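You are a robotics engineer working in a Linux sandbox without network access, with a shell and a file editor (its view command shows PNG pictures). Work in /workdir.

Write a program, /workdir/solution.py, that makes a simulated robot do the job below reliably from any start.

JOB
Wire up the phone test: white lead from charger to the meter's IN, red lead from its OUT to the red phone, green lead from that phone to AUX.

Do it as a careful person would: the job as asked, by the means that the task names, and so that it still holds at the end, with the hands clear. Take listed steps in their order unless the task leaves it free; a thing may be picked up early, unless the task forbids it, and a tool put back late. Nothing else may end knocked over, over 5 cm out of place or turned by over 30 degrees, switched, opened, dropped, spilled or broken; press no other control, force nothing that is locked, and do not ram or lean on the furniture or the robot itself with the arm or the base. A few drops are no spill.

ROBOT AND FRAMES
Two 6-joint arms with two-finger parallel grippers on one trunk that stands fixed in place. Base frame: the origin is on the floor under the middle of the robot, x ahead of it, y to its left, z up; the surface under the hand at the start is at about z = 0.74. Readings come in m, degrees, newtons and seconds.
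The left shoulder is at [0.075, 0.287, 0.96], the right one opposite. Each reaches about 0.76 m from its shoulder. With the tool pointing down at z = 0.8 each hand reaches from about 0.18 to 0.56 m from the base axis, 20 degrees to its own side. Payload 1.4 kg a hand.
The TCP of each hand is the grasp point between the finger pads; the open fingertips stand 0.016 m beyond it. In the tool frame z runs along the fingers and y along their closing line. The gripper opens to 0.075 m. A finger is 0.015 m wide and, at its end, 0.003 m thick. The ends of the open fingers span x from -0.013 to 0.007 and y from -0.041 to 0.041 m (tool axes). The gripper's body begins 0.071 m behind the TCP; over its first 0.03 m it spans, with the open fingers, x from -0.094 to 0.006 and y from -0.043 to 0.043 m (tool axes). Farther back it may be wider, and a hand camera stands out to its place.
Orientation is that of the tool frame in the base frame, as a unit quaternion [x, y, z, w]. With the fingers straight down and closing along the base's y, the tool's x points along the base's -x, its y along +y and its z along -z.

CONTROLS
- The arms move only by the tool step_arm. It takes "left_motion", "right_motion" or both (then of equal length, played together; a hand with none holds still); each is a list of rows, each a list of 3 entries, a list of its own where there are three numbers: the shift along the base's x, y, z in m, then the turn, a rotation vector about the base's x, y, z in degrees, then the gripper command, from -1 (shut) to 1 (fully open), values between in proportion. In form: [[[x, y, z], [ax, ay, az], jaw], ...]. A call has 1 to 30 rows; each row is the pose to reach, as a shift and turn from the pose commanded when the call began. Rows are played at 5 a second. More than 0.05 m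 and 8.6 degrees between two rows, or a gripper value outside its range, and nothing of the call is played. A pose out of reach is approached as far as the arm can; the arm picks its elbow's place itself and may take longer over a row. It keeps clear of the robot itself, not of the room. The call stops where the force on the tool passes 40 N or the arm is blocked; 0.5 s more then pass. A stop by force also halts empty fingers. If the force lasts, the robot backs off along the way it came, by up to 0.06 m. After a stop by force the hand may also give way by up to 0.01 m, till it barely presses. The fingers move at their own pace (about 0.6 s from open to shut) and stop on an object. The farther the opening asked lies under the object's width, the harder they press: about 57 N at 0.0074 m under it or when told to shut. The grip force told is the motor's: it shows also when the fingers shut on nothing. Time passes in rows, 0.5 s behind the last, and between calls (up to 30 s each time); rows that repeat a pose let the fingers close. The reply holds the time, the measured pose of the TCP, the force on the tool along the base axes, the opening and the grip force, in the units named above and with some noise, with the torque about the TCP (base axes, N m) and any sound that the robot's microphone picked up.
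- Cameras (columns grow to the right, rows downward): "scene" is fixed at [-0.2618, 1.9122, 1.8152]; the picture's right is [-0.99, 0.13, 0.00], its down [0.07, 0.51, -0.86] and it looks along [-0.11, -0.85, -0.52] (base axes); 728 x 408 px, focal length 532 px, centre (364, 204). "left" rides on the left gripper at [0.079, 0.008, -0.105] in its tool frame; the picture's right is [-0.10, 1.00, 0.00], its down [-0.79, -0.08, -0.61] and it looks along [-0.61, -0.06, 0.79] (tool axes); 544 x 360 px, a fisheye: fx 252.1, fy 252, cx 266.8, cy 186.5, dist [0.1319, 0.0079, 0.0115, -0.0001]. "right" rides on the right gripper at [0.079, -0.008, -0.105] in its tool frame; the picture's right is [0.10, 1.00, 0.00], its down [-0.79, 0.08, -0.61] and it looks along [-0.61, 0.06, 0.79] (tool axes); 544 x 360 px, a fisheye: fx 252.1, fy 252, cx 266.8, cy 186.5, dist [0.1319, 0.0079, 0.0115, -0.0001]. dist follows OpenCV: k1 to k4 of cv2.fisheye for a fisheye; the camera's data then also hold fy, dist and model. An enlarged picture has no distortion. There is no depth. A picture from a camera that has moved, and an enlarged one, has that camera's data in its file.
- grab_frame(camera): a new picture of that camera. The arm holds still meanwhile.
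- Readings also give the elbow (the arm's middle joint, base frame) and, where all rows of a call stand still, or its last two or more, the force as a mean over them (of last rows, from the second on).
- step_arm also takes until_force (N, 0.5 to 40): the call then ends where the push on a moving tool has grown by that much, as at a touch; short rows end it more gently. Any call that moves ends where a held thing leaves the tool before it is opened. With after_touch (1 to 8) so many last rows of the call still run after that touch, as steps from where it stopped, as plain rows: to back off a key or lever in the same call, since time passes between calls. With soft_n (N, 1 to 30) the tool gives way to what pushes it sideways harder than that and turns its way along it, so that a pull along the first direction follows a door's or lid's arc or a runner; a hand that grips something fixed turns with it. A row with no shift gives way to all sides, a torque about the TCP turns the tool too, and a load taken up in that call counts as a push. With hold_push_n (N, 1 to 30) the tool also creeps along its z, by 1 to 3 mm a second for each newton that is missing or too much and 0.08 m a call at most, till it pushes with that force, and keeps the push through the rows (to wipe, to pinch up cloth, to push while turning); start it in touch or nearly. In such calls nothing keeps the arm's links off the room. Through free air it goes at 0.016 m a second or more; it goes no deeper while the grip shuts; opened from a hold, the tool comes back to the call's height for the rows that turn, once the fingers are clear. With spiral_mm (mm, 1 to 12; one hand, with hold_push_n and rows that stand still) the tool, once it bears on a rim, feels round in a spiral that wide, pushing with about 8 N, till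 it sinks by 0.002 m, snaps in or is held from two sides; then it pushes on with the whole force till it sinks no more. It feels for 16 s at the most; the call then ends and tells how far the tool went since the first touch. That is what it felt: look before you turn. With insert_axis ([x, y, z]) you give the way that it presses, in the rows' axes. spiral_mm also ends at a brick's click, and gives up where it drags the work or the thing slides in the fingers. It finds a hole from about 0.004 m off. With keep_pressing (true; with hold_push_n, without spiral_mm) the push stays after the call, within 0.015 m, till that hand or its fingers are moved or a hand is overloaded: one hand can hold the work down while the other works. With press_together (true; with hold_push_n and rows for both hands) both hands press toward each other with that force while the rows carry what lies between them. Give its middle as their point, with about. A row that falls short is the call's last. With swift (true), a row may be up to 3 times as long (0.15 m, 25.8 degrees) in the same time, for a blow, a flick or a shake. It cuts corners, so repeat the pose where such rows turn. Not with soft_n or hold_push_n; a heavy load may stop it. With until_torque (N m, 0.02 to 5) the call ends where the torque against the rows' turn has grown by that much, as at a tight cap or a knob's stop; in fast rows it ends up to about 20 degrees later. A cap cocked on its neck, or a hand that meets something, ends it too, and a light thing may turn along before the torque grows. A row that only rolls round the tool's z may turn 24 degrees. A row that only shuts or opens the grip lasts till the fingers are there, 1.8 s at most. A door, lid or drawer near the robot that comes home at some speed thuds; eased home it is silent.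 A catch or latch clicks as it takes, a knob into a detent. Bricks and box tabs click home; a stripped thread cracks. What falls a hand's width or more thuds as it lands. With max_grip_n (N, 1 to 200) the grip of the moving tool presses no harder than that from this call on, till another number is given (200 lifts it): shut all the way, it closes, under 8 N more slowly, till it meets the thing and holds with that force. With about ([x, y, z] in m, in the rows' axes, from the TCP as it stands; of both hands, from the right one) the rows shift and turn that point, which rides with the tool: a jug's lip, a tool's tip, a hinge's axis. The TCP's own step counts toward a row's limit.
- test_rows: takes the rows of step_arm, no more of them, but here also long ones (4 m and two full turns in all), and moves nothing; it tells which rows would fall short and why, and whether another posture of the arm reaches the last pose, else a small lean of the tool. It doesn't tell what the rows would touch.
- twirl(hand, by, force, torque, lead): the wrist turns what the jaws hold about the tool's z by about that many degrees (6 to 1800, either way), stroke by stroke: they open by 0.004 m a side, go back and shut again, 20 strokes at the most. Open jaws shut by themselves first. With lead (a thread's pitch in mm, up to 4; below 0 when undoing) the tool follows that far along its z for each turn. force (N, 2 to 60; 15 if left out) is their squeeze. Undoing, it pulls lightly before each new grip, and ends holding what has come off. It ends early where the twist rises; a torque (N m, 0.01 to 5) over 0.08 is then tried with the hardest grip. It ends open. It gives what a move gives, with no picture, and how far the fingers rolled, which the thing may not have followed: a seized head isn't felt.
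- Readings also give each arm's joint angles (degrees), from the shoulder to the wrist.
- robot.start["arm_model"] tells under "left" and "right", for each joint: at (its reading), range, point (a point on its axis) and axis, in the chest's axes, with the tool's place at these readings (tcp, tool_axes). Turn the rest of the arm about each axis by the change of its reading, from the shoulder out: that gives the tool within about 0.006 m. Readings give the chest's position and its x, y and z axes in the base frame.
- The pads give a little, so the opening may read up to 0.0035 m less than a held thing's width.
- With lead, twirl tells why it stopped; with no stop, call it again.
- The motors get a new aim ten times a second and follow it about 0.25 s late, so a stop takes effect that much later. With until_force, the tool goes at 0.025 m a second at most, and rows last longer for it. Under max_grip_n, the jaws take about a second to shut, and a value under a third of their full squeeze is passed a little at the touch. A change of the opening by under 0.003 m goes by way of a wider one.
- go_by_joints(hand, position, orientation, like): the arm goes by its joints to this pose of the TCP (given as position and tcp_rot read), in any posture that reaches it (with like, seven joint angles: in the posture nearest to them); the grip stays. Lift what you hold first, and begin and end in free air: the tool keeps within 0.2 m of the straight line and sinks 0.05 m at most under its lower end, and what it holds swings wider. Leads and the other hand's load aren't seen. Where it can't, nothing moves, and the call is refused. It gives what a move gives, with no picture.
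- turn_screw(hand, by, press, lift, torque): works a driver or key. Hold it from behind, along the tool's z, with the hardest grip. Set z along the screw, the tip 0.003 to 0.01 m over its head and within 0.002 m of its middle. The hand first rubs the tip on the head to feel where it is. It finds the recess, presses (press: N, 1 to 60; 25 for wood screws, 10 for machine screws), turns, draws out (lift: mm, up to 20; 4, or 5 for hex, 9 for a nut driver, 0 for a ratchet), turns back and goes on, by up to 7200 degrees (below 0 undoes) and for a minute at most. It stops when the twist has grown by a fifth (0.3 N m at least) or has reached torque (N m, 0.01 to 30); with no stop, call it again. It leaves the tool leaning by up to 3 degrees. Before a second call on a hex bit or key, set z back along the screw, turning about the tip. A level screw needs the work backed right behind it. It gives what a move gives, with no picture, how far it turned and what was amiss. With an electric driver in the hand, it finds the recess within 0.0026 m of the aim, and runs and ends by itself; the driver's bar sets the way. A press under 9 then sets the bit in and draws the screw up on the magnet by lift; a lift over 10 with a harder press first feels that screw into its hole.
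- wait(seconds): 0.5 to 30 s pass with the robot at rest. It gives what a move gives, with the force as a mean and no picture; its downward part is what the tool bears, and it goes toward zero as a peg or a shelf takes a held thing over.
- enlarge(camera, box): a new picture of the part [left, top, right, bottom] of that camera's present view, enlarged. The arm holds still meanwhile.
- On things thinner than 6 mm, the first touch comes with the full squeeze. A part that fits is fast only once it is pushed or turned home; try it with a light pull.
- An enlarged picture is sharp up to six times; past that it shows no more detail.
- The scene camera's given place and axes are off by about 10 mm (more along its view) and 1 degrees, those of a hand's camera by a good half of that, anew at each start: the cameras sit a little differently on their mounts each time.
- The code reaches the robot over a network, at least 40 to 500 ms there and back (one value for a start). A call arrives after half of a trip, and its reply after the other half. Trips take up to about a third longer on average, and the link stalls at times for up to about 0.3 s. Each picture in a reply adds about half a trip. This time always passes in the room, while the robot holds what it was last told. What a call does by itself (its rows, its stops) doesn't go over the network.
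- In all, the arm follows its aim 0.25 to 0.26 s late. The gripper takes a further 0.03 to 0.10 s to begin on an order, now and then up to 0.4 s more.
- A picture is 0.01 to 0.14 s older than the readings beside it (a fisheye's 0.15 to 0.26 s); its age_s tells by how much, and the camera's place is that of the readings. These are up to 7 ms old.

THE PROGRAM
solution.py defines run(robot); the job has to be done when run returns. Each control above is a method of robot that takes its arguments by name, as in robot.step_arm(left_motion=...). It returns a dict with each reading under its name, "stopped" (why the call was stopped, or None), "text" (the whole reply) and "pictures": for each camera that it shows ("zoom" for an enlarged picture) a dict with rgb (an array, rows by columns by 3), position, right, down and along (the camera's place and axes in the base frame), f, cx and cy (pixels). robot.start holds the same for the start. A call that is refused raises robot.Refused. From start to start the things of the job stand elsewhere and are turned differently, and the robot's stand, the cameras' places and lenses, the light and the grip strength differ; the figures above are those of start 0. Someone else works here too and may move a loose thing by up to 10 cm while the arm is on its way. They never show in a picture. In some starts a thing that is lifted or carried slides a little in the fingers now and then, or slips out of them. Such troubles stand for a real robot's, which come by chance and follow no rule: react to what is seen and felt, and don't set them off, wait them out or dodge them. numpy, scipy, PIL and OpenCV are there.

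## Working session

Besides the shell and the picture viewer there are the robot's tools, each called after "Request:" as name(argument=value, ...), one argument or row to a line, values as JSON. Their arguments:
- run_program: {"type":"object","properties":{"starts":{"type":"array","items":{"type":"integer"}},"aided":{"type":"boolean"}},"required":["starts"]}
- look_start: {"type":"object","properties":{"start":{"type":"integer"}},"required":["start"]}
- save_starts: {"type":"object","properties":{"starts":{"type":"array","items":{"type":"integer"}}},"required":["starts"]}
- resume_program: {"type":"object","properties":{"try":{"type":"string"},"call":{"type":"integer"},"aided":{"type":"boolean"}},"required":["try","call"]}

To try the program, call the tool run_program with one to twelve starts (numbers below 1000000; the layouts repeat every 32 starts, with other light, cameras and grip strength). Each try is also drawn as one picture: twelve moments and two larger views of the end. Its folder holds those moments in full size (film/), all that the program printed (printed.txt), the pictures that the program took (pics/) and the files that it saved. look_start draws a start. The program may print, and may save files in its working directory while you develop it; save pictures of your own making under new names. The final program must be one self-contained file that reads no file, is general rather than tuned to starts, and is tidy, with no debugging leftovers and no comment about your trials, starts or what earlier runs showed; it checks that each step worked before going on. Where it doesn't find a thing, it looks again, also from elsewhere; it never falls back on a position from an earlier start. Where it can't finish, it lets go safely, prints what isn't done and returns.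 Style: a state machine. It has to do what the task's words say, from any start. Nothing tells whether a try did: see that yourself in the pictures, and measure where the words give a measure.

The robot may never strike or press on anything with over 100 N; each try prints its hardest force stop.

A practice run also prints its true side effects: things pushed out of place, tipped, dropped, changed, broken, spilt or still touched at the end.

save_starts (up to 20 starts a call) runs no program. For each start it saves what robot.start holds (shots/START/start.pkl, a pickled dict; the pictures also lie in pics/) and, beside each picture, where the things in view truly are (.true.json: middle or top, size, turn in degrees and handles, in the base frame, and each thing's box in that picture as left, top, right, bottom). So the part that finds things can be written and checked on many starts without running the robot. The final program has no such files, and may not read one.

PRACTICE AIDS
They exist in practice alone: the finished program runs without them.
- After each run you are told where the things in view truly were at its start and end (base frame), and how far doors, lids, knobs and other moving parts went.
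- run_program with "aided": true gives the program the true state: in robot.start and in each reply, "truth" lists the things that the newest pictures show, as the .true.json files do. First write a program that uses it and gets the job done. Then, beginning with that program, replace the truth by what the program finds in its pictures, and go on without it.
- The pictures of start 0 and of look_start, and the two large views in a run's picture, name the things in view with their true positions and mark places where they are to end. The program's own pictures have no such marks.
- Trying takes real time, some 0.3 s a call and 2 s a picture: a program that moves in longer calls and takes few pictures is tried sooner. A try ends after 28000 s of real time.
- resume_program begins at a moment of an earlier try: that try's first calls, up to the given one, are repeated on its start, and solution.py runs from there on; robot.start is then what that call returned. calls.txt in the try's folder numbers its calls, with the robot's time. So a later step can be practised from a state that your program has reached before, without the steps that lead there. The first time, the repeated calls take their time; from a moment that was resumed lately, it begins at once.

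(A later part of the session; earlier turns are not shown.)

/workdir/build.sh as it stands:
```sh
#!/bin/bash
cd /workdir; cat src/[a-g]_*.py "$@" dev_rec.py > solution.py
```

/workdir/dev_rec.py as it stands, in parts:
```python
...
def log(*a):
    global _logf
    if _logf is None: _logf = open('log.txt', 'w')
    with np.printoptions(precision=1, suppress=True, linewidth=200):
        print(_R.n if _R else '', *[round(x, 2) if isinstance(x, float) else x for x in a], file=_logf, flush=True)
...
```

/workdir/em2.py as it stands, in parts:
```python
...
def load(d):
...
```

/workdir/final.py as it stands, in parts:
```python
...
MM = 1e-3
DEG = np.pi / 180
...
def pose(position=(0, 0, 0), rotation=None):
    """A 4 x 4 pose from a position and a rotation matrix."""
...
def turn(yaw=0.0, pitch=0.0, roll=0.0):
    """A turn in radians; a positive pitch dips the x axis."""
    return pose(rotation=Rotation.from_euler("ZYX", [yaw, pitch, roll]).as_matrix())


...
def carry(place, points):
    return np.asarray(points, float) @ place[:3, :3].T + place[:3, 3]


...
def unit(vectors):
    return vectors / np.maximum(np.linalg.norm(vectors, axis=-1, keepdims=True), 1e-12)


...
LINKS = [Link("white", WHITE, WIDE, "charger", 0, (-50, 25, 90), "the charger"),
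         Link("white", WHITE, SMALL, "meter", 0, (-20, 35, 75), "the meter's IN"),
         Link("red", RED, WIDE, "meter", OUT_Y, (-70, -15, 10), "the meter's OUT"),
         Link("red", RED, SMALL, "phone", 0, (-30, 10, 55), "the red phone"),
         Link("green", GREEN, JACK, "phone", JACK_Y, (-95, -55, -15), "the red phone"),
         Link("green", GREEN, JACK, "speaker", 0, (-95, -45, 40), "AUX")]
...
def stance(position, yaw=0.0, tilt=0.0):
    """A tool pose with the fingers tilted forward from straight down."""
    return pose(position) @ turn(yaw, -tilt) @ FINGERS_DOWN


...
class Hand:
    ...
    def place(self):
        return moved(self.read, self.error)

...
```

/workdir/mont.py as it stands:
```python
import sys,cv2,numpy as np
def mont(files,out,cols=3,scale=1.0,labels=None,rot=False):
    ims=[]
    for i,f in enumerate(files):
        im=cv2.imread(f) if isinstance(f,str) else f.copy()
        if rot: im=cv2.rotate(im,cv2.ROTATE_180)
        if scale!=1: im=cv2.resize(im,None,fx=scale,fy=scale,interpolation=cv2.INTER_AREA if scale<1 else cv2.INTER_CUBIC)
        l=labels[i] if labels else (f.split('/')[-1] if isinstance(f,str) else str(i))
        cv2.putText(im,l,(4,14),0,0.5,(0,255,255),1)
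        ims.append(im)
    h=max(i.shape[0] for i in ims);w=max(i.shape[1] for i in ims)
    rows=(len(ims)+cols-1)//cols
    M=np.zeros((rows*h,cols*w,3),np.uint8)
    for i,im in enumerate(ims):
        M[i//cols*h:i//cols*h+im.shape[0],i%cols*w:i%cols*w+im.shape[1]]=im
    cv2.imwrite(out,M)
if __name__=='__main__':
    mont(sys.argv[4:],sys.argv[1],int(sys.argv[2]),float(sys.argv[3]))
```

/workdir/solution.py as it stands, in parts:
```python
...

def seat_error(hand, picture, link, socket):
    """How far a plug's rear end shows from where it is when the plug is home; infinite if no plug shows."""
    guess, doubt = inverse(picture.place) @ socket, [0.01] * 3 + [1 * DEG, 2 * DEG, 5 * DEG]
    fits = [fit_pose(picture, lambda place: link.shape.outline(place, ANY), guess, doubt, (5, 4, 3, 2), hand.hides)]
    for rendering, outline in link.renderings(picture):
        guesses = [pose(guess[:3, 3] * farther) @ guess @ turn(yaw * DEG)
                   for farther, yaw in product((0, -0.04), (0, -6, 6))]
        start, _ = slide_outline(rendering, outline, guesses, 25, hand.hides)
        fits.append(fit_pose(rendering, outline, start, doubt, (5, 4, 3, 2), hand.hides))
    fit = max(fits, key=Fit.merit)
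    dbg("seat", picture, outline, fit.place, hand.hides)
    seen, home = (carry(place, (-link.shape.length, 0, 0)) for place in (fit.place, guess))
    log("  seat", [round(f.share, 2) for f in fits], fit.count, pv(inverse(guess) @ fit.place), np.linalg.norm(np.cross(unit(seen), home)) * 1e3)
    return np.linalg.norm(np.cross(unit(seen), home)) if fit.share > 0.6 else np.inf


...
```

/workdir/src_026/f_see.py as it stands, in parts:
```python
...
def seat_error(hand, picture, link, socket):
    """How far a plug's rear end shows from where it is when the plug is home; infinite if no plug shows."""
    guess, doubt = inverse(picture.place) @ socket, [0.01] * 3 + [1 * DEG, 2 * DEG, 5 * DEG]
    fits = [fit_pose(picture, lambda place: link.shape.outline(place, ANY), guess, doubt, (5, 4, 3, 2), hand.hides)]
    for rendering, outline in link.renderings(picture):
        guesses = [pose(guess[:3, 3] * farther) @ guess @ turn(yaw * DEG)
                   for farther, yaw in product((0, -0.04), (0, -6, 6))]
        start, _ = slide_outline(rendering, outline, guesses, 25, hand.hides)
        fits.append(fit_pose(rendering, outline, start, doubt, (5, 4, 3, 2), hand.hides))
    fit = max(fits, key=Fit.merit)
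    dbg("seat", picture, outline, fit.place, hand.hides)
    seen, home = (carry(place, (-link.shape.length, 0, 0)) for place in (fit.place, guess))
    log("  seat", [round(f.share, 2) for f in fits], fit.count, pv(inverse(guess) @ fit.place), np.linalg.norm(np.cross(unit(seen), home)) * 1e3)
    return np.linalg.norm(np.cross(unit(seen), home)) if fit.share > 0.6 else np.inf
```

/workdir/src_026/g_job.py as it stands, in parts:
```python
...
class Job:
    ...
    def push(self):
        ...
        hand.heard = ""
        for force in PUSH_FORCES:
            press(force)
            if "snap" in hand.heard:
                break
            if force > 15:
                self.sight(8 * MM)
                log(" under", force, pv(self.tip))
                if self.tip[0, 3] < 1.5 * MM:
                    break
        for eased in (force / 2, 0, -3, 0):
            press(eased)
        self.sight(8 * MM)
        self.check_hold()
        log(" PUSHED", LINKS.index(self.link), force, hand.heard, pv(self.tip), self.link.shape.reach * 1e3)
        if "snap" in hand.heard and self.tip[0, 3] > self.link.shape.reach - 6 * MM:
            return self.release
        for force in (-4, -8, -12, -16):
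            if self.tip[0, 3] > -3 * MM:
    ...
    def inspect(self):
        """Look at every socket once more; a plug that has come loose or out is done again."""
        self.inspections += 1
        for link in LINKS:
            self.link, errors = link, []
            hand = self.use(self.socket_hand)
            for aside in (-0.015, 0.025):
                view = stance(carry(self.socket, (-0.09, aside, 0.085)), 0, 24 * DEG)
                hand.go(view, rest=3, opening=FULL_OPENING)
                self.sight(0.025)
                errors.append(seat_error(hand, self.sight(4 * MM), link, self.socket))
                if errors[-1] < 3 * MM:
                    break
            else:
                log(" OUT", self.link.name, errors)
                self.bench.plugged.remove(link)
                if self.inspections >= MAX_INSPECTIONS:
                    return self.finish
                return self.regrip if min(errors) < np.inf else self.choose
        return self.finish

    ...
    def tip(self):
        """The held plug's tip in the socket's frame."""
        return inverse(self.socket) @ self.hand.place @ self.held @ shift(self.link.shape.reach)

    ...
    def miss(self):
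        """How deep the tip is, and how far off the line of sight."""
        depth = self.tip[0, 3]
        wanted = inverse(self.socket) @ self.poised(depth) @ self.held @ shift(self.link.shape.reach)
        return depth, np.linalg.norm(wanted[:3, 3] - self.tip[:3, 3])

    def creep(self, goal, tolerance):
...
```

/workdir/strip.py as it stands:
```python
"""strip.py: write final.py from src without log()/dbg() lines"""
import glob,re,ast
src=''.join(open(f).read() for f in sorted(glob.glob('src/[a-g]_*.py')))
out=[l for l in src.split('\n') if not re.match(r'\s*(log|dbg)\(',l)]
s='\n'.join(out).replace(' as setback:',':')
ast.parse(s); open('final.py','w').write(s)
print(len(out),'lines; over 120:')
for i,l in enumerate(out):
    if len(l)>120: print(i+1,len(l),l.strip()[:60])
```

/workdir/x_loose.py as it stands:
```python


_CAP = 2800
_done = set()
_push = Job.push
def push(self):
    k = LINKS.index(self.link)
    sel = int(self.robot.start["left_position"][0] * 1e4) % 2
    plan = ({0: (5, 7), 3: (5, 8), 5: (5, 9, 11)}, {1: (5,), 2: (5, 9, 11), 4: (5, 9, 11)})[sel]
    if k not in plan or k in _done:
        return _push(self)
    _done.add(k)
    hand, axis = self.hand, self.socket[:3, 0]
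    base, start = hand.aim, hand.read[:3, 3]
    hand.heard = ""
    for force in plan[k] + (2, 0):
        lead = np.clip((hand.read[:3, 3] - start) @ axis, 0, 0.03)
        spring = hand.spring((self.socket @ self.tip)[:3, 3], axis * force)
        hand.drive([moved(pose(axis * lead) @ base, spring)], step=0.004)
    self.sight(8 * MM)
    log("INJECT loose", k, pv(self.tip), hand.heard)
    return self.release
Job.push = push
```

```bash
cd /workdir && for s in 72 65 93 21; do echo == $s; grep -E "INJECT|seat|OUT |INSPECT|REGRIP|PUSHED|SETBACK" runs/027_start$s/log.txt | grep -v "LAY\|LINK" | sed -E 's/ +/ /g' | cut -c1-150; done; cat replay.py
```

```text
== 72
151 PUSHED 0 13 snap [ 7.9 -0.2 0.8 -0.1 0.2 0.1] 9.1
210 INJECT loose 1 [-0.5 -0.3 0.7 -0.2 0.2 0.1] 
274 INJECT loose 2 [ 4.5 0.2 0. 0.2 0.4 -0.4] 
325 PUSHED 3 13 snap [ 6.5 0.2 0.4 0.1 0.5 -0. ] 6.5
373 INJECT loose 4 [ 8.5 -0.4 0.4 -0.3 -0.1 0.1] 
421 PUSHED 5 16 snap [11.6 -0.6 0.5 -0.2 -0.2 -0. ] 14.0
424 INSPECT
428 seat [0.93, 0.86, 0.77] 90 [-2. -0.2 1.3 0.1 1.8 -0.1] 0.44
431 seat [0.72, 0.99, 0.99] 90 [-16. -0.6 8.3 -0.2 1.7 0.1] 3.2
434 seat [0.64, 1.0, 1.0] 88 [-9.5 0.6 3.7 -0.5 0. -0.1] 3.32
434 OUT the white lead's small plug in the meter's IN [np.float64(0.0032045866930602027), np.float64(0.003319468977878312)]
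434 REGRIP
454 PUSHED 1 16 snap [ 9.7 -0.1 1.3 0.2 -0.7 -0.2] 6.5
457 INSPECT
460 seat [0.9, 0.85, 0.77] 86 [-2.1 -0.2 1.4 0.2 1.6 -0.1] 0.42
463 seat [1.0, 1.0, 1.0] 88 [-11.4 -0.4 8.5 0.1 1.2 -0.4] 0.49
467 seat [0.71, 0.86] 81 [-4.5 0.1 0.2 1.5 1.1 -0.2] 2.36
470 seat [0.99, 1.0] 83 [-1.1 0.1 0.7 0. 1. -0.2] 0.36
473 seat [0.67, 1.0] 73 [-5.7 -0. 0.4 -0.6 -0.5 0.1] 3.57
476 seat [0.81, 1.0] 74 [-7.8 0.3 1.9 -0.6 0.8 -0. ] 3.26
476 OUT the green lead's jack plug in the red phone [np.float64(0.0035731036708604082), np.float64(0.0032577555113008356)]
476 REGRIP
495 PUSHED 4 13 snap [18.2 -0.2 0.4 0.2 -0.3 -0.2] 14.0
498 INSPECT
502 seat [0.91, 0.91, 0.79] 87 [-2.1 -0.2 1.4 0.1 1.6 -0.1] 0.41
505 seat [1.0, 1.0, 1.0] 89 [-12. -0.7 8.7 0.2 1.5 -0.5] 0.47
509 seat [0.72, 0.84] 79 [-4.6 0.1 0.2 1.4 1. -0.3] 2.4
512 seat [0.97, 1.0] 82 [-1.1 0.1 0.7 -0. 1. -0.1] 0.35
515 seat [0.97, 1.0] 71 [-0.6 -0.2 0.6 -0.1 -0.9 0. ] 0.25
518 seat [1.0, 1.0] 69 [-6.4 -0.8 4.4 0.4 1. -0.1] 0.27
== 65
212 INJECT loose 0 [ 3.5 -0.1 0.7 -0.2 0.6 0.2] 
269 PUSHED 1 9 snap [ 3.8 -0.8 0.7 -0.5 0.3 0.4] 6.5
354 PUSHED 2 13 snap [ 8.4 -0.3 0.8 0.4 -0.1 0.5] 9.1
413 INJECT loose 3 [ 2.6 0.1 0.2 -0.2 0.3 -0.5] 
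476 PUSHED 4 16 snap [12.3 -0.5 0. -0.2 -0.1 0.2] 14.0
533 INJECT loose 5 [ 7. -0.2 0.3 -0.2 0.5 0.2] 
536 INSPECT
540 seat [0.7, 0.9, 0.82] 96 [-6.9 -0.1 1.6 0.6 1.8 -0.1] 2.48
543 seat [1.0, 1.0, 0.99] 95 [-4.2 -0.6 2.8 0.1 0.1 -0.1] 0.47
546 seat [0.95, 0.91] 100 [-1.4 -0.2 0.8 0.3 1. -0.1] 0.34
550 seat [0.75, 1.0] 80 [-6.9 -0.5 2.6 -0.2 0.7 -0.2] 2.05
553 seat [1.0, 1.0] 67 [-3.2 -0.4 2.2 -0.3 -0.2 0. ] 0.27
556 seat [0.81, 1.0] 69 [-11.5 -0.7 4.6 -0.1 0.7 0. ] 3.21
559 seat [0.83, 1.0] 71 [-11. 0.4 4.4 -0.7 0.8 0. ] 3.11
559 OUT the green lead's jack plug in AUX [np.float64(0.0032067201306739132), np.float64(0.003109984062999734)]
559 REGRIP
578 PUSHED 5 13 snap [16. -0. 0.8 -0.1 -0.1 -0.1] 14.0
581 INSPECT
585 seat [0.74, 0.87, 0.82] 94 [-6.8 -0.1 1.5 0.6 1.6 -0. ] 2.58
588 seat [1.0, 1.0, 0.99] 96 [-9.7 -0.9 6.7 0.1 1. -0.1] 0.45
591 seat [0.97, 0.92] 101 [-1.3 -0.2 0.7 0.3 1.2 -0. ] 0.38
595 seat [0.75, 0.99] 80 [-7. -0.4 2.7 -0.2 0.6 -0.1] 2.07
598 seat [1.0, 1.0] 67 [-3.1 -0.3 2.1 -0.3 -0.3 0. ] 0.29
601 seat [1.0, 1.0] 66 [-7.9 -0.7 5.1 -0. 0.9 0. ] 0.41
== 93
209 PUSHED 0 13 snap [ 7.8 -0.1 0.4 -0.2 0.3 -0. ] 9.1
268 INJECT loose 1 [-0.2 -1. -1.5 0. 0.6 0.1] 
327 INJECT loose 2 [ 4.8 -0.4 0.2 -0.6 0.3 0.3] 
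386 PUSHED 3 13 snap [ 6. -0.2 0.1 -0.3 -0. 0.2] 6.5
456 INJECT loose 4 [ 7.3 -0.4 0.9 -0.3 0.1 0.3] 
513 PUSHED 5 13 snap [12.2 -0.5 0.2 -0.4 0.1 0.1] 14.0
516 INSPECT
520 seat [0.93, 0.89, 0.81] 98 [-1.6 -0.1 1.1 0.1 1. -0. ] 0.1
523 seat [0.69, 1.0, 1.0] 99 [-14.4 -1.1 7. -2.8 -1.7 0.3] 4.86
526 seat [0.72, 1.0, 1.0] 98 [-14.5 1. 7.1 -3.6 -1.5 -0.1] 4.72
526 OUT the white lead's small plug in the meter's IN [np.float64(0.00486051511974635), np.float64(0.004717647011978352)]
526 REGRIP
546 PUSHED 1 13 snap [ 8.5 -0.2 -1.3 -0. -0.2 -0. ] 6.5
549 INSPECT
552 seat [0.97, 0.91, 0.82] 100 [-1.8 -0.1 1.2 0.2 1. -0.1] 0.13
555 seat [1.0, 1.0, 1.0] 96 [-10.8 -0.9 7.8 0. -1.3 -0.4] 1.65
558 seat [0.7, 0.9] 93 [-3.4 -0.1 -0.3 -0.5 0.5 0.2] 2.25
562 seat [0.99, 1.0] 85 [-1.1 -0.1 0.8 0.1 0. -0.1] 0.11
565 seat [0.75, 1.0] 80 [-8.4 -0.3 1.3 -0.1 0.1 0. ] 4.5
568 seat [0.81, 1.0] 81 [-7.6 0.1 0.8 -0.5 -0.3 0.1] 4.51
568 OUT the green lead's jack plug in the red phone [np.float64(0.0044960342552587615), np.float64(0.00451232175049836)]
568 REGRIP
587 PUSHED 4 13 snap [19.2 -0.1 -0.3 0. 0.1 -0.2] 14.0
590 INSPECT
594 seat [0.95, 0.91, 0.8] 98 [-1.6 -0.1 1.1 0.2 1. -0.1] 0.13
597 seat [1.0, 0.99, 1.0] 97 [-10.7 -0.9 7.6 0. -1.4 -0.4] 1.69
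600 seat [0.71, 0.87] 92 [-2.9 0. -0.6 -0.3 0.7 0.4] 2.17
604 seat [0.99, 1.0] 85 [-1.2 -0.1 0.9 0. 0. -0. ] 0.12
607 seat [0.97, 1.0] 75 [-2.6 -0.4 2. 0.2 0.1 -0.1] 0.16
610 seat [1.0, 1.0] 75 [-4.1 -0.6 3. 0.2 0.9 -0.1] 0.05
== 21
205 INJECT loose 0 [ 2.5 0.4 0.6 0.1 0.1 -0.1] 
271 PUSHED 1 9 snap [ 4.7 -0.4 0.6 0.2 0.4 -0.1] 6.5
323 PUSHED 2 16 snap [ 8.7 -0.1 0.6 0.1 -0.1 -0.2] 9.1
371 INJECT loose 3 [ 1.7 0.4 0.3 0.1 0.6 -0.3] 
432 PUSHED 4 16 snap [11.6 -0.3 0.2 0. 0.1 0.2] 14.0
490 INJECT loose 5 [-1.6 0. -1.9 0.1 0.1 0. ] 
493 INSPECT
497 seat [0.73, 0.91, 0.9] 88 [-6.4 0.1 1. 0.6 1.4 -0.1] 2.82
500 seat [1.0, 1.0, 1.0] 85 [-10.2 -0.4 7.3 0.2 1.5 -0.2] 0.36
503 seat [0.97, 0.95] 91 [-2.1 -0.2 1.3 0.1 1.4 -0.3] 0.31
507 seat [0.77, 1.0] 80 [-5.6 0.1 1.3 3.9 -0.2 -0. ] 2.85
510 seat [1.0, 1.0] 71 [-2.7 -0.2 2.1 -0. -0.4 0. ] 0.23
513 seat [0.09, 0.08] 6 [-0.1 -0. -1.2 -0.3 0.1 -0. ] 1.0
516 seat [0.11, 0.08] 7 [-0.5 0.1 -1. -0.3 0. -0. ] 1.08
516 OUT the green lead's jack plug in AUX [inf, inf]
567 PUSHED 5 16 snap [10.6 -0. -1.9 0.1 0.5 0.5] 14.0
570 INSPECT
574 seat [0.74, 0.92, 0.88] 90 [-6.6 0.1 1.2 0.6 1.3 -0. ] 2.9
577 seat [1.0, 1.0, 1.0] 85 [-10.2 -0.5 7.3 0.1 1.4 -0.2] 0.35
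580 seat [0.94, 0.97] 91 [-0.7 -0.2 0.3 0.2 1.5 -0.2] 0.46
584 seat [0.74, 1.0] 79 [-5.5 0.1 1.2 3.9 -0.2 -0.1] 2.85
587 seat [1.0, 1.0] 69 [-4.9 -0.4 3.7 -0. 0.4 0. ] 0.15
590 seat [1.0, 1.0] 71 [-5.2 -0.5 3.5 0.4 0.5 -0. ] 0.44
"""replay.py run [lo hi]: rerun solution.py on a recording, drawing the fits made between calls lo and hi"""
import os,sys
os.environ['OMP_NUM_THREADS']='1'
import pickle,numpy as np,cv2
from mont import mont
run=sys.argv[1]; want=[]
for a in sys.argv[2:]:
    if a[0].isdigit(): lo,_,hi=a.partition('-'); want+=range(int(lo),int(hi or lo)+1)
src=open('solution.py' if 'new' in sys.argv else f'runs/{run}/solution.py').read()
f=open(f'runs/{run}/rec.pkl','rb')
import glob
pngs=sorted((p for p in glob.glob(f'runs/{run}/pics/*.png') if not os.path.basename(p).startswith('000_')),key=lambda p:int(os.path.basename(p).split('_')[0]))
class Done(BaseException): pass
class Robot:
    class Refused(Exception): pass
    start=pickle.load(f)[2]; n=0
    def __getattr__(s,name):
        def call(**kw):
            if want and s.n>=max(want): raise Done
            try: nm,k,out=pickle.load(f)
            except EOFError: raise Done
            s.n+=1
            if nm!=name: print('diverged at',s.n,nm,name); raise Done
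            if isinstance(out,str): raise s.Refused(out)
            for v in out.get('pictures',{}).values():
                if 'rgb' not in v: v['rgb']=cv2.imread(pngs.pop(0))[:,:,::-1]
            return out
        return call
G={}; exec(compile(src,'solution.py','exec'),G); R=Robot(); ims=[];labs=[]
def dbg(name,p,outline,place,hidden=None):
    if R.n not in want: return
    if name=='top':
        F=p.fields; im=np.dstack([F[G['WHITE']],np.maximum(F[G['WHITE']],F[G['GREEN']]),np.maximum(F[G['WHITE']],F[G['RED']])])
        im=cv2.resize((im*200).astype(np.uint8),None,fx=3,fy=3)
        for T in [place]+outline: cv2.circle(im,tuple(int(v) for v in ((T[:2,3]-p.grid[0,0,:2])[::-1]*3e3+1)),2,(255,0,255),-1)
        ims.append(cv2.rotate(im,cv2.ROTATE_180)); labs.append(f'{R.n} top'); return
    im=np.ascontiguousarray(np.clip(p.rgb,0,255).astype(np.uint8)[:,:,::-1])
    if outline is not None:
        e=outline(place); px,_=e.drawn(p,place); h=hidden(G['carry'](place,e.points)) if hidden else np.zeros(len(px),bool)
        for (u,v),hh in zip(px,h):
            if p.holds(np.array([u,v])): cv2.circle(im,(int(round(u)),int(round(v))),0 if hh else 1,(255,0,255) if hh else (255,255,0),-1)
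    ims.append(cv2.rotate(im,cv2.ROTATE_180)); labs.append(f'{R.n} {name}')
def log(*a):
    if 'log' in sys.argv and (not want or R.n>=min(want)):
        with np.printoptions(precision=1,suppress=True,linewidth=200): print(R.n,*[round(x,2) if isinstance(x,float) else x for x in a])
G['dbg']=dbg; G['log']=log
try: G['_run'](R)
except Done: pass
if ims:
    c=min(len(ims),4 if len(ims)>6 else 3); mont(ims,'view/a.png',c,{4:0.62,3:0.8,2:1,1:1}[c],labs)
```

```bash
cd /workdir && cat src/b_fit.py; sed -n 1,128p src/a_geom.py
```

```text
# ---------------------------------------------------------------- fitting outlines to pictures

BRIGHT = (0.5, 0.4, 0.1)


class Edges:
    """Points on a thing's edges, their tangents, and the colour that lies to the left of each tangent."""

    def __init__(self, points, tangents, colours, weights=1.0):
        self.points = np.asarray(points, float)
        self.tangents = np.asarray(tangents, float)
        self.colours = np.broadcast_to(np.asarray(colours, float), self.points.shape)
        self.weights = np.broadcast_to(np.asarray(weights, float), len(self.points))

    @staticmethod
    def join(parts):
        return Edges(*(np.concatenate([getattr(part, name) for part in parts])
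                       for name in ("points", "tangents", "colours", "weights")))

    def only(self, keep):
        return Edges(self.points[keep], self.tangents[keep], self.colours[keep], self.weights[keep])

    def drawn(self, picture, place):
        """Pixels and picture normals of the edge points for a pose in the camera's frame."""
        pixels = picture.pixels(carry(place, self.points))
        ahead = unit(picture.pixels(carry(place, self.points + self.tangents * 0.1 * MM)) - pixels)
        return pixels, np.stack([ahead[:, 1], -ahead[:, 0]], axis=1)


def find_edges(image, pixels, normals, colours, reach):
    """Offset along each normal to the best step of the expected colour, and that step's height."""
    steps = np.arange(-np.ceil(reach) - 2, np.ceil(reach) + 3)
    profile = sample(image, pixels[:, None] + steps[:, None] * normals[:, None])
    slope = (profile[:, 2:] - profile[:, :-2]) / 2
    height = np.where(colours.any(axis=1)[:, None], np.einsum("nsc,nc->ns", slope, colours),
                      np.linalg.norm(slope, axis=2) / 1.7)
    before, middle, after = height[:, :-2], height[:, 1:-1], height[:, 2:]
    peaks = np.where((middle >= before) & (middle > after), np.maximum(middle, 0), 0)
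    best = np.argmax(np.sqrt(peaks) * np.exp(-0.5 * (steps[2:-2] / reach) ** 2), axis=1)
    rows = np.arange(len(best))
    bend = np.minimum((before - 2 * middle + after)[rows, best], -1e-6)
    fraction = np.clip(0.5 * (before - after)[rows, best] / bend, -0.5, 0.5)
    return steps[2:-2][best] + fraction, peaks[rows, best]


class Fit:
    """A fitted pose, the share of the visible edge points that agree with it, and their number."""

    def __init__(self, place, share=0.0, count=0):
        self.place, self.share, self.count = place, share, count

    def merit(self):
        return self.share ** 3 * self.count


def fit_pose(picture, outline, guess, doubt, reaches, hidden=None, prior=None):
    """Draw an outline onto the picture's edges; doubt is the prior's width along and about the thing's axes."""
    place, fit = guess, Fit(guess)
    prior = guess if prior is None else prior
    probes = [from_vector(step) for step in np.eye(6) * 1e-5]
    for reach in reaches:
        edges = outline(place)
        pixels, normals = edges.drawn(picture, place)
        seen = picture.holds(pixels, reach)
        if hidden is not None:
            seen &= ~hidden(carry(place, edges.points))
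        if seen.sum() < 8:
            return Fit(place)
        edges, pixels, normals = edges.only(seen), pixels[seen], normals[seen]
        image = blur(picture.rgb, float(np.clip(reach / 6, 0.6, 1.5)))
        offsets, heights = find_edges(image, pixels, normals, edges.colours, reach)
        found = pixels + offsets[:, None] * normals
        trust = np.clip((heights - 1.0) / 3.0, 0, 1)
        for width in (1.0, 0.7, 0.5, 0.5):
            now = picture.pixels(carry(place, edges.points))
            misses = np.sum((found - now) * normals, axis=1)
            slopes = np.stack([np.sum((picture.pixels(carry(place @ probe, edges.points)) - now) * normals, axis=1)
                               for probe in probes], axis=1) / 1e-5
            weights = edges.weights * trust / (1 + (misses / (width * reach / 2)) ** 2) ** 2 / max(reach / 2, 1) ** 2
            stiffness = 1 / np.asarray(doubt) ** 2
            matrix = slopes.T @ (slopes * weights[:, None]) + np.diag(stiffness)
            pull = slopes.T @ (misses * weights) + stiffness * to_vector(inverse(place) @ prior)
            place = place @ from_vector(np.linalg.solve(matrix, pull))
        agree = (np.abs(misses) < max(1.0, reach / 2)) & (trust > 0.3)
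        fit = Fit(place, float(np.average(agree, weights=edges.weights)), int(agree.sum()))
    return fit


def slide_outline(picture, outline, guesses, radius, hidden=None):
    """Slide each guess's outline over the picture; gives the best pose and its score from 0 to 1."""
    smooth, fields = blur(picture.rgb, 0.8), {}
    best, best_score = guesses[0], 0.0
    for guess in guesses:
        edges = outline(guess)
        pixels, normals = edges.drawn(picture, guess)
        seen = picture.holds(pixels, -radius / 2) & edges.colours.any(axis=1)
        if hidden is not None:
            seen &= ~hidden(carry(guess, edges.points))
        if seen.sum() < max(8, 0.06 * len(seen)):
            continue
        cells = np.round(pixels[seen]).astype(int)
        low, high = cells.min(axis=0), cells.max(axis=0) + 1
        scores, pad = 0, 2 * radius
        for colour in np.unique(edges.colours[seen], axis=0):
            if tuple(colour) not in fields:
                image = smooth @ colour.astype(np.float32)
                slope = np.dstack([cv2.Sobel(image, -1, 1, 0), cv2.Sobel(image, -1, 0, 1)]) / 8
                slope /= np.linalg.norm(slope, axis=2, keepdims=True) + 2.5
                fields[tuple(colour)] = np.pad(slope, ((pad, pad), (pad, pad), (0, 0)))
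            own = np.all(edges.colours[seen] == colour, axis=1)
            stamp = np.zeros((*(high - low)[::-1], 2), np.float32)
            np.add.at(stamp, tuple((cells[own] - low).T[::-1]), (normals * edges.weights[:, None])[seen][own])
            window = fields[tuple(colour)][low[1] + radius:high[1] + 3 * radius, low[0] + radius:high[0] + 3 * radius]
            scores = scores + cv2.matchTemplate(window, stamp, cv2.TM_CCORR)
        _, score, _, cell = cv2.minMaxLoc(scores)
        score /= edges.weights[seen].sum() if hidden is not None else edges.weights.sum()
        if score > best_score:
            middle = pixels[seen].mean(axis=0)
            before, after = picture.rays([middle, middle + cell - radius])
            best, best_score = from_vector(np.r_[0, 0, 0, np.cross(before, after)]) @ guess, score
    return best, best_score


def hull_order(corners, place):
    """The corners of a convex body that make its outline, in order, and their places in a unit picture."""
    seen = carry(place, corners)
    flat = seen[:, :2] / np.maximum(seen[:, 2:], 1e-3)
    order = cv2.convexHull((flat * 1000).astype(np.float32), clockwise=True, returnPoints=False)[:, 0]
    return order, flat[order]


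def silhouette(corners, place, step, colour, weight=1.0):
    """Evenly spaced edge points on the outline of a convex body; step is an angle as seen by the camera."""
    order, flat = hull_order(corners, place)
    lengths = np.linalg.norm(np.roll(flat, -1, axis=0) - flat, axis=1)
    ends = np.cumsum(lengths)
    at = np.arange(step / 2, ends[-1], step)
    side = np.searchsorted(ends, at)
    start, run = corners[order][side], (np.roll(corners[order], -1, axis=0) - corners[order])[side]
    return Edges(start + run * (1 - (ends[side] - at) / lengths[side])[:, None], unit(run), colour, weight)


def covers(corners, place, points, margin=0.0):
    """Which points of the camera's frame lie on the picture of a convex body, widened by an angle."""
    _, flat = hull_order(corners, place)
    run = unit(np.roll(flat, -1, axis=0) - flat)
    offsets = (points[:, :2] / np.maximum(points[:, 2:], 1e-3))[:, None] - flat
    return np.all(offsets[..., 0] * run[:, 1] - offsets[..., 1] * run[:, 0] > -margin, axis=1)


def block(low, high, radius=0.0):
    """Corners of a box with rounded edges, from measures in millimetres."""
    low, high = np.asarray(low, float), np.asarray(high, float)
    ball = unit(np.array([way for way in product(range(3), repeat=3) if max(way) == 2] if radius else [(0, 0, 0)]))
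    signs = np.array(list(product((-1, 1), repeat=3)))
    return np.concatenate([np.where(sign > 0, high, low) + sign * radius * (ball - 1) for sign in signs]) * MM


def lathe(*rings):
    """Corners of a round body along x, from (x, radius) pairs in millimetres."""
    around = np.arange(24) * np.pi / 12
    return np.array([(x, r * np.cos(a), r * np.sin(a)) for x, r in rings for a in around]) * MM


def wedge(*sections):
    """Corners of a flat body along x, from (x, width, height) triples in millimetres."""
    return np.array([(x, a * w, b * h) for x, w, h in sections for a in (-0.5, 0.5) for b in (-0.5, 0.5)]) * MM
"""Wire up the phone test: charger -> meter IN (white), meter OUT -> red phone (red), red phone -> AUX (green).

The arms' readings are millimetres and degrees off, so all fine work goes by the hand cameras: outlines of the
fingers, devices and plugs are fitted to enlarged pictures, and each fit anchors the hand on what it sees.
The state machine is the class Job at the end. Lengths are in metres and angles in radians unless said otherwise.
"""
import copy
from contextlib import suppress
from itertools import islice, product

import cv2
import numpy as np
from scipy.optimize import least_squares
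from scipy.spatial.transform import Rotation

MM = 1e-3
DEG = np.pi / 180


# ---------------------------------------------------------------- rigid poses

def pose(position=(0, 0, 0), rotation=None):
    """A 4 x 4 pose from a position and a rotation matrix."""
    out = np.eye(4)
    out[:3, 3] = position
    if rotation is not None:
        out[:3, :3] = rotation
    return out


def shift(x=0.0, y=0.0, z=0.0):
    return pose((x, y, z))


def turn(yaw=0.0, pitch=0.0, roll=0.0):
    """A turn in radians; a positive pitch dips the x axis."""
    return pose(rotation=Rotation.from_euler("ZYX", [yaw, pitch, roll]).as_matrix())


def from_vector(vector):
    return pose(vector[:3], Rotation.from_rotvec(vector[3:]).as_matrix())


def to_vector(place):
    return np.r_[place[:3, 3], Rotation.from_matrix(place[:3, :3]).as_rotvec()]


def inverse(place):
    return pose(-place[:3, :3].T @ place[:3, 3], place[:3, :3].T)


def carry(place, points):
    return np.asarray(points, float) @ place[:3, :3].T + place[:3, 3]


def angles(place):
    """Yaw, pitch and roll of a pose."""
    return Rotation.from_matrix(place[:3, :3]).as_euler("ZYX")


def unit(vectors):
    return vectors / np.maximum(np.linalg.norm(vectors, axis=-1, keepdims=True), 1e-12)


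def spread(length, angle):
    """One value for each of the three shifts, another for each of the three turns."""
    return np.repeat([length, angle], 3)


def upright(place, height):
    """A pose set level, at a given height."""
    return pose((*place[:2, 3], height)) @ turn(angles(place)[0])


def level_match(points, targets):
    """The level turn and shift that best bring points onto their targets."""
    points, targets = np.array(points) * (1, 1, 0), np.array(targets) * (1, 1, 0)
    before, after = ((cloud - cloud.mean(axis=0)) @ (1, 1j, 0) for cloud in (points, targets))
    return pose(targets.mean(axis=0)) @ turn(np.angle(np.vdot(before, after))) @ pose(-points.mean(axis=0))


# ---------------------------------------------------------------- pictures

class Picture:
    """One picture, its lens, and the camera's pose in the base frame."""

    def __init__(self, data):
        self.rgb = np.asarray(data["rgb"], np.float32)
        self.height, self.width = self.rgb.shape[:2]
        self.focal = np.array([data["f"], data.get("fy", data["f"])])
        self.centre = np.array([data["cx"], data["cy"]]) - 0.5
        self.dist = data["dist"] if data.get("model") == "fisheye" else None
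        axes = np.array([data["right"], data["down"], data["along"]]).T
        self.told = pose(data["position"], Rotation.from_matrix(axes).as_matrix())
        self.place = self.told

    def pixels(self, points):
        """Pixels of points given in the camera's frame."""
        points = np.asarray(points, float)
        if self.dist is None:
            return points[..., :2] / np.maximum(points[..., 2:], 1e-3) * self.focal + self.centre
        radius = np.maximum(np.linalg.norm(points[..., :2], axis=-1, keepdims=True), 1e-9)
        angle = np.arctan2(radius, points[..., 2:])
        bent = angle * np.polyval([*self.dist[::-1], 1], angle ** 2)
        return points[..., :2] * bent / radius * self.focal + self.centre

    def rays(self, pixels):
        """Unit rays, in the camera's frame, through pixels of an enlarged picture."""
        flat = (np.asarray(pixels, float) - self.centre) / self.focal
        return unit(np.concatenate([flat, np.ones_like(flat[..., :1])], axis=-1))

    def blueness(self):
        """The picture in greys that tell white from the bench's brown, whether lit or in shade."""
        out = copy.copy(self)
        out.rgb = np.dstack([np.log(self.rgb + 8) @ np.float32([-135, 0, 165])] * 3)
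        return out

    def holds(self, pixels, margin=2):
        return np.all((pixels > margin) & (pixels < [self.width - 1 - margin, self.height - 1 - margin]), axis=-1)


def sample(image, pixels):
    """Interpolated values at a two-dimensional array of pixels."""
    return cv2.remap(image, pixels.astype(np.float32), None, cv2.INTER_LINEAR, borderMode=cv2.BORDER_REPLICATE)


def blur(image, sigma):
    return cv2.GaussianBlur(image, (0, 0), sigma)
```

```bash
cd /workdir && nproc && cat > t_seat2.py <<'E'
"""replay runs, collect seat_error inputs"""
import os,sys
os.environ['OMP_NUM_THREADS']='1'
import pickle,numpy as np,cv2,glob
from multiprocessing import Pool
def one(run):
    if os.path.exists(f'view/seat_{run}.pkl'): return
    src=open(f'runs/{run}/solution.py').read()
    f=open(f'runs/{run}/rec.pkl','rb')
    pngs=sorted((p for p in glob.glob(f'runs/{run}/pics/*.png') if not os.path.basename(p).startswith('000_')),key=lambda p:int(os.path.basename(p).split('_')[0]))
    class Done(BaseException): pass
    class Robot:
        class Refused(Exception): pass
        start=pickle.load(f)[2]; n=0
        def __getattr__(s,name):
            def call(**kw):
                try: nm,k,out=pickle.load(f)
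                except EOFError: raise Done
                s.n+=1
                if nm!=name: print(run,'diverged at',s.n,nm,name); raise Done
                if isinstance(out,str): raise s.Refused(out)
                for v in out.get('pictures',{}).values():
                    if 'rgb' not in v: v['rgb']=cv2.imread(pngs.pop(0))[:,:,::-1]
                return out
            return call
    G={}; exec(compile(src,'solution.py','exec'),G); R=Robot(); rows=[]
    G['log']=lambda *a:None; G['print']=lambda *a:None
    se=G['seat_error']
    def seat_error(hand,picture,link,socket):
        e=se(hand,picture,link,socket)
        rows.append(dict(run=run,n=R.n,k=G['LINKS'].index(link),pic={a:(b.astype(np.uint8) if a=='rgb' else b) for a,b in picture.__dict__.items()},socket=socket,mount=hand.mount,width=hand.width,e=e))
        return e
    G['seat_error']=seat_error
    try: G['_run'](R)
    except Done: pass
    pickle.dump(rows,open(f'view/seat_{run}.pkl','wb'))
runs=[os.path.basename(r) for r in sorted(glob.glob('runs/02[4-7]_*'))]
with Pool(os.cpu_count()) as p: p.map(one,runs[::-1],1)
E
time timeout 570 python t_seat2.py; ls view/seat_* | wc -l
```

```text
2
6
real	9m30.018s
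user	0m0.188s
sys	0m0.059s
```

```bash
cd /workdir && grep -h " seat " runs/02[3-6]_*/log.txt | awk '{print $NF}' | sort -n | awk '{a[NR]=$1} END{print NR; for(i=1;i<=NR;i++) if(i>NR-25||i%20==0) printf "%s ",a[i]; print ""}'
```

```text
162
0.14 0.2 0.24 0.27 0.31 0.36 0.49 0.49 0.5 0.5 0.51 0.51 0.52 0.52 0.52 0.53 0.53 0.59 0.64 0.65 0.65 0.66 0.69 0.82 0.94 1.0 1.09 1.09 1.3 1.41 1.95 
```

```bash
cd /workdir && ls view/seat_*; cat > t_seat3.py <<'E'
import re,glob,numpy as np
G={}; exec(open('final.py').read(),G)
globals().update({k:G[k] for k in ('pose','turn','carry','stance','unit','LINKS','DEG','MM','shift')})
rows=[]
for r in sorted(glob.glob('runs/02[3-7]_*')):
    k=0; second=False
    lines=open(r+'/log.txt').read().split('\n')
    for i,l in enumerate(lines):
        if l.endswith('INSPECT'): k=0; second=False
        m=re.match(r'(\d+)\s+seat \[(.*?)\] (\d+) \[(.*?)\] (\S+)',l)
        if not m: continue
        share=max(map(float,m[2].split(','))); v=np.array(m[4].split(),float); e=float(m[5])
        side=1 if k<2 else -1
        cam=carry(stance((-0.09,0.025 if second else -0.015,0.085),0,24*DEG),(0.079,0,-0.105))
        T=pose(v[:3]*MM)@turn(*v[3:]*DEG); L=LINKS[k].shape.length
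        errs=[]
        for x in (0,-L/2,-L):
            seen=carry(T,(x,0,0))-cam; home=np.array([x,0,0])-cam
            errs.append(np.linalg.norm(np.cross(unit(seen),home))*1e3)
        rows.append((r[5:],int(m[1]),k,share,*np.round(errs,2),e,v))
        if e<3 and share>0.6: k+=1; second=False
        else: second=True
for grp in ('02[3-6]','027'):
    R=[x for x in rows if re.match(grp,x[0])]
    print(grp,len(R))
    for x in sorted(R,key=lambda x:-max(x[4:8]))[:18 if grp!='027' else 32]: print(*x)
E
python t_seat3.py
```

```text
view/seat_026_start91.pkl
view/seat_026_start93.pkl
view/seat_027_start21.pkl
view/seat_027_start65.pkl
view/seat_027_start72.pkl
view/seat_027_start93.pkl
02[3-6] 162
025_start39 794 1 1.0 0.33 1.05 1.87 1.95 [-11.5  -0.6   8.1   0.3  -1.9  -0.1]
024_start56 673 1 1.0 0.65 1.24 1.91 1.41 [-11.   -0.4   7.4   0.2  -1.3  -0.3]
024_start36 575 1 1.0 0.49 0.89 1.3 1.09 [-5.4 -0.6  3.4  0.1 -1.2  0.2]
026_start79 575 1 1.0 0.18 0.65 1.13 1.3 [-4.1 -0.4  2.8  0.3 -1.8 -0.1]
026_start72 465 1 1.0 0.24 0.66 1.19 1.09 [-12.2  -0.7   8.7   0.2   0.   -0.1]
025_start38 721 1 1.0 0.13 0.58 1.08 1.0 [-9.8 -0.8  7.   0.3 -0.4 -0.2]
025_start34 678 1 1.0 0.17 0.29 0.79 0.94 [-9.5 -0.7  7.1  0.  -0.4 -0.2]
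024_start56 683 4 1.0 0.75 0.84 0.92 0.42 [-6.9 -1.2  5.3  0.4  2.1 -0.1]
025_start39 807 5 1.0 0.57 0.71 0.86 0.39 [-6.2 -1.   4.4  0.6  0.7 -0.1]
024_start51 526 1 1.0 0.73 0.66 0.81 0.82 [-9.3 -0.1  7.2  0.   0.  -0.2]
026_start79 588 5 1.0 0.38 0.59 0.82 0.59 [-6.  -0.4  3.9  0.3  0.1  0. ]
023_start23 590 5 1.0 0.47 0.62 0.79 0.36 [-5.8 -0.8  3.9  0.6  0.7 -0. ]
023_start23 577 1 1.0 0.1 0.41 0.78 0.65 [-9.2 -0.6  6.6 -0.   0.2  0.1]
026_start65 505 1 1.0 0.39 0.54 0.75 0.46 [-9.9 -1.   6.9  0.1  1.  -0.3]
024_start58 495 1 1.0 0.52 0.57 0.74 0.45 [-9.7 -1.2  7.   0.1  0.8 -0.1]
026_start78 604 5 1.0 0.36 0.55 0.73 0.51 [-4.8 -0.7  3.5  0.9  1.6  0. ]
023_start17 571 1 1.0 0.33 0.23 0.4 0.69 [-9.2 -0.5  7.   0.   0.6  0. ]
026_start74 784 1 1.0 0.31 0.48 0.69 0.51 [-4.1 -0.5  2.7  0.  -0.3 -0.2]
027 56
027_start93 523 1 1.0 2.99 3.85 4.82 4.86 [-14.4  -1.1   7.   -2.8  -1.7   0.3]
027_start93 526 1 1.0 3.02 3.76 4.7 4.72 [-14.5   1.    7.1  -3.6  -1.5  -0.1]
027_start93 568 4 1.0 3.96 4.21 4.47 4.51 [-7.6  0.1  0.8 -0.5 -0.3  0.1]
027_start93 565 4 1.0 4.01 4.23 4.47 4.5 [-8.4 -0.3  1.3 -0.1  0.1  0. ]
027_start65 556 5 1.0 3.19 3.45 3.76 3.21 [-11.5  -0.7   4.6  -0.1   0.7   0. ]
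027_start72 473 4 1.0 3.1 3.35 3.62 3.57 [-5.7 -0.   0.4 -0.6 -0.5  0.1]
027_start65 559 5 1.0 3.14 3.33 3.58 3.11 [-11.    0.4   4.4  -0.7   0.8   0. ]
027_start72 431 1 0.99 2.93 3.22 3.58 3.2 [-16.   -0.6   8.3  -0.2   1.7   0.1]
027_start72 434 1 1.0 2.72 3.03 3.37 3.32 [-9.5  0.6  3.7 -0.5  0.  -0.1]
027_start72 476 4 1.0 3.17 3.25 3.36 3.26 [-7.8  0.3  1.9 -0.6  0.8 -0. ]
027_start21 497 0 0.91 3.05 2.96 2.91 2.82 [-6.4  0.1  1.   0.6  1.4 -0.1]
027_start21 574 0 0.92 3.01 2.95 2.92 2.9 [-6.6  0.1  1.2  0.6  1.3 -0. ]
027_start21 584 3 1.0 2.34 2.53 3.0 2.85 [-5.5  0.1  1.2  3.9 -0.2 -0.1]
027_start21 507 3 1.0 2.32 2.52 2.99 2.85 [-5.6  0.1  1.3  3.9 -0.2 -0. ]
027_start65 585 0 0.87 2.87 2.76 2.7 2.58 [-6.8 -0.1  1.5  0.6  1.6 -0. ]
027_start65 540 0 0.9 2.85 2.71 2.61 2.48 [-6.9 -0.1  1.6  0.6  1.8 -0.1]
027_start72 509 2 0.84 2.6 2.51 2.49 2.4 [-4.6  0.1  0.2  1.4  1.  -0.3]
027_start72 467 2 0.86 2.54 2.43 2.39 2.36 [-4.5  0.1  0.2  1.5  1.1 -0.2]
027_start93 558 2 0.9 2.26 2.26 2.28 2.25 [-3.4 -0.1 -0.3 -0.5  0.5  0.2]
027_start65 595 3 0.99 1.99 2.11 2.26 2.07 [-7.  -0.4  2.7 -0.2  0.6 -0.1]
027_start65 550 3 1.0 2.01 2.11 2.23 2.05 [-6.9 -0.5  2.6 -0.2  0.7 -0.2]
027_start93 600 2 0.87 2.21 2.15 2.1 2.17 [-2.9  0.  -0.6 -0.3  0.7  0.4]
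027_start93 597 1 1.0 0.19 0.84 1.55 1.69 [-10.7  -0.9   7.6   0.   -1.4  -0.4]
027_start93 555 1 1.0 0.12 0.72 1.42 1.65 [-10.8  -0.9   7.8   0.   -1.3  -0.4]
027_start21 516 5 0.11 1.11 1.11 1.12 1.08 [-0.5  0.1 -1.  -0.3  0.  -0. ]
027_start21 513 5 0.09 1.03 0.99 0.95 1.0 [-0.1 -0.  -1.2 -0.3  0.1 -0. ]
027_start65 601 5 1.0 0.56 0.68 0.85 0.41 [-7.9 -0.7  5.1 -0.   0.9  0. ]
027_start65 588 1 1.0 0.36 0.53 0.75 0.45 [-9.7 -0.9  6.7  0.1  1.  -0.1]
027_start72 463 1 1.0 0.5 0.5 0.63 0.49 [-11.4  -0.4   8.5   0.1   1.2  -0.4]
027_start65 543 1 1.0 0.37 0.47 0.6 0.47 [-4.2 -0.6  2.8  0.1  0.1 -0.1]
027_start72 518 5 1.0 0.41 0.5 0.6 0.27 [-6.4 -0.8  4.4  0.4  1.  -0.1]
027_start21 500 1 1.0 0.37 0.42 0.54 0.36 [-10.2  -0.4   7.3   0.2   1.5  -0.2]
```

```bash
cd /workdir && cat ed.py && python - <<'E'
def sub(path,a,b):
    s=open(path).read(); assert s.count(a)==1,(path,a,s.count(a)); open(path,'w').write(s.replace(a,b))
sub('src/f_see.py','''"""How far a plug's rear end shows from where it is when the plug is home; infinite if no plug shows."""''','''"""How far the front of a plug's body shows from where it is when home; infinite if no plug shows."""''')
sub('src/f_see.py','''    seen, home = (carry(place, (-link.shape.length, 0, 0)) for place in (fit.place, guess))
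''','''    seen, home = fit.place[:3, 3], guess[:3, 3]
''')
sub('src/g_job.py','if errors[-1] < 3 * MM:','if errors[-1] < 1.3 * MM:')
sub('src/g_job.py','''                if self.tip[0, 3] < 1.5 * MM:
                    break
''','''                depth = self.tip[0, 3]
                if depth < 1.5 * MM or (force > 20 and depth > self.link.shape.reach - MM):
                    break
''')
E
python strip.py; cat > t_seat4.py <<'E'
import pickle,glob,numpy as np
G={}; exec(open('final.py').read(),G)
for f in sorted(glob.glob('view/seat_*.pkl')):
    out=[]
    for r in pickle.load(open(f,'rb')):
        p=G['Picture'].__new__(G['Picture']); p.__dict__.update(r['pic']); p.rgb=p.rgb.astype(np.float32)
        h=G['Hand'].__new__(G['Hand']); h.mount,h.width=r['mount'],r['width']
        out.append(f"{r['k']}:{G['seat_error'](h,p,G['LINKS'][r['k']],r['socket'])*1e3:.2f}")
    print(f[10:-4],*out)
E
python t_seat4.py
```

```text
def sub(p,*pairs):
    s=open(p).read()
    for a,b in pairs:
        assert s.count(a)==1,(p,a,s.count(a))
        s=s.replace(a,b)
    open(p,'w').write(s)
def cut(p,a,b,new):
    s=open(p).read(); i=s.index(a); j=s.index(b,i); open(p,'w').write(s[:i]+new+s[j:])
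1616 lines; over 120:
026_start91 0:0.31 1:0.24 2:0.18 3:0.21 4:0.12 5:0.20
026_start93 0:0.30 1:0.34 2:0.19 3:0.19 4:0.33 5:0.05
027_start21 0:2.96 1:0.35 2:0.24 3:2.30 4:0.12 5:inf 5:inf 0:3.00 1:0.35 2:0.22 3:2.30 4:0.11 5:0.20
027_start65 0:2.68 1:0.31 2:0.20 3:1.83 4:0.07 5:2.71 5:2.69 0:2.70 1:0.40 2:0.21 3:1.82 4:0.06 5:0.16
027_start72 0:0.24 1:2.63 1:2.73 0:0.23 1:0.27 2:2.58 3:0.23 4:3.04 4:3.05 0:0.24 1:0.29 2:2.58 3:0.22 4:0.15 5:0.10
027_start93 0:0.12 1:3.02 1:3.11 0:0.11 1:0.38 2:2.23 3:0.08 4:4.03 4:3.97 0:0.11 1:0.38 2:2.26 3:0.08 4:0.14 5:0.03
```

```bash
cd /workdir && sed -i 's/if errors\[-1\] < 1.3 \* MM:/if errors[-1] < 1.1 * MM:/' src/g_job.py && grep -n "errors\[-1\]" src/g_job.py && ./build.sh x_loose.py
```

```text
406:                if errors[-1] < 1.1 * MM:
```

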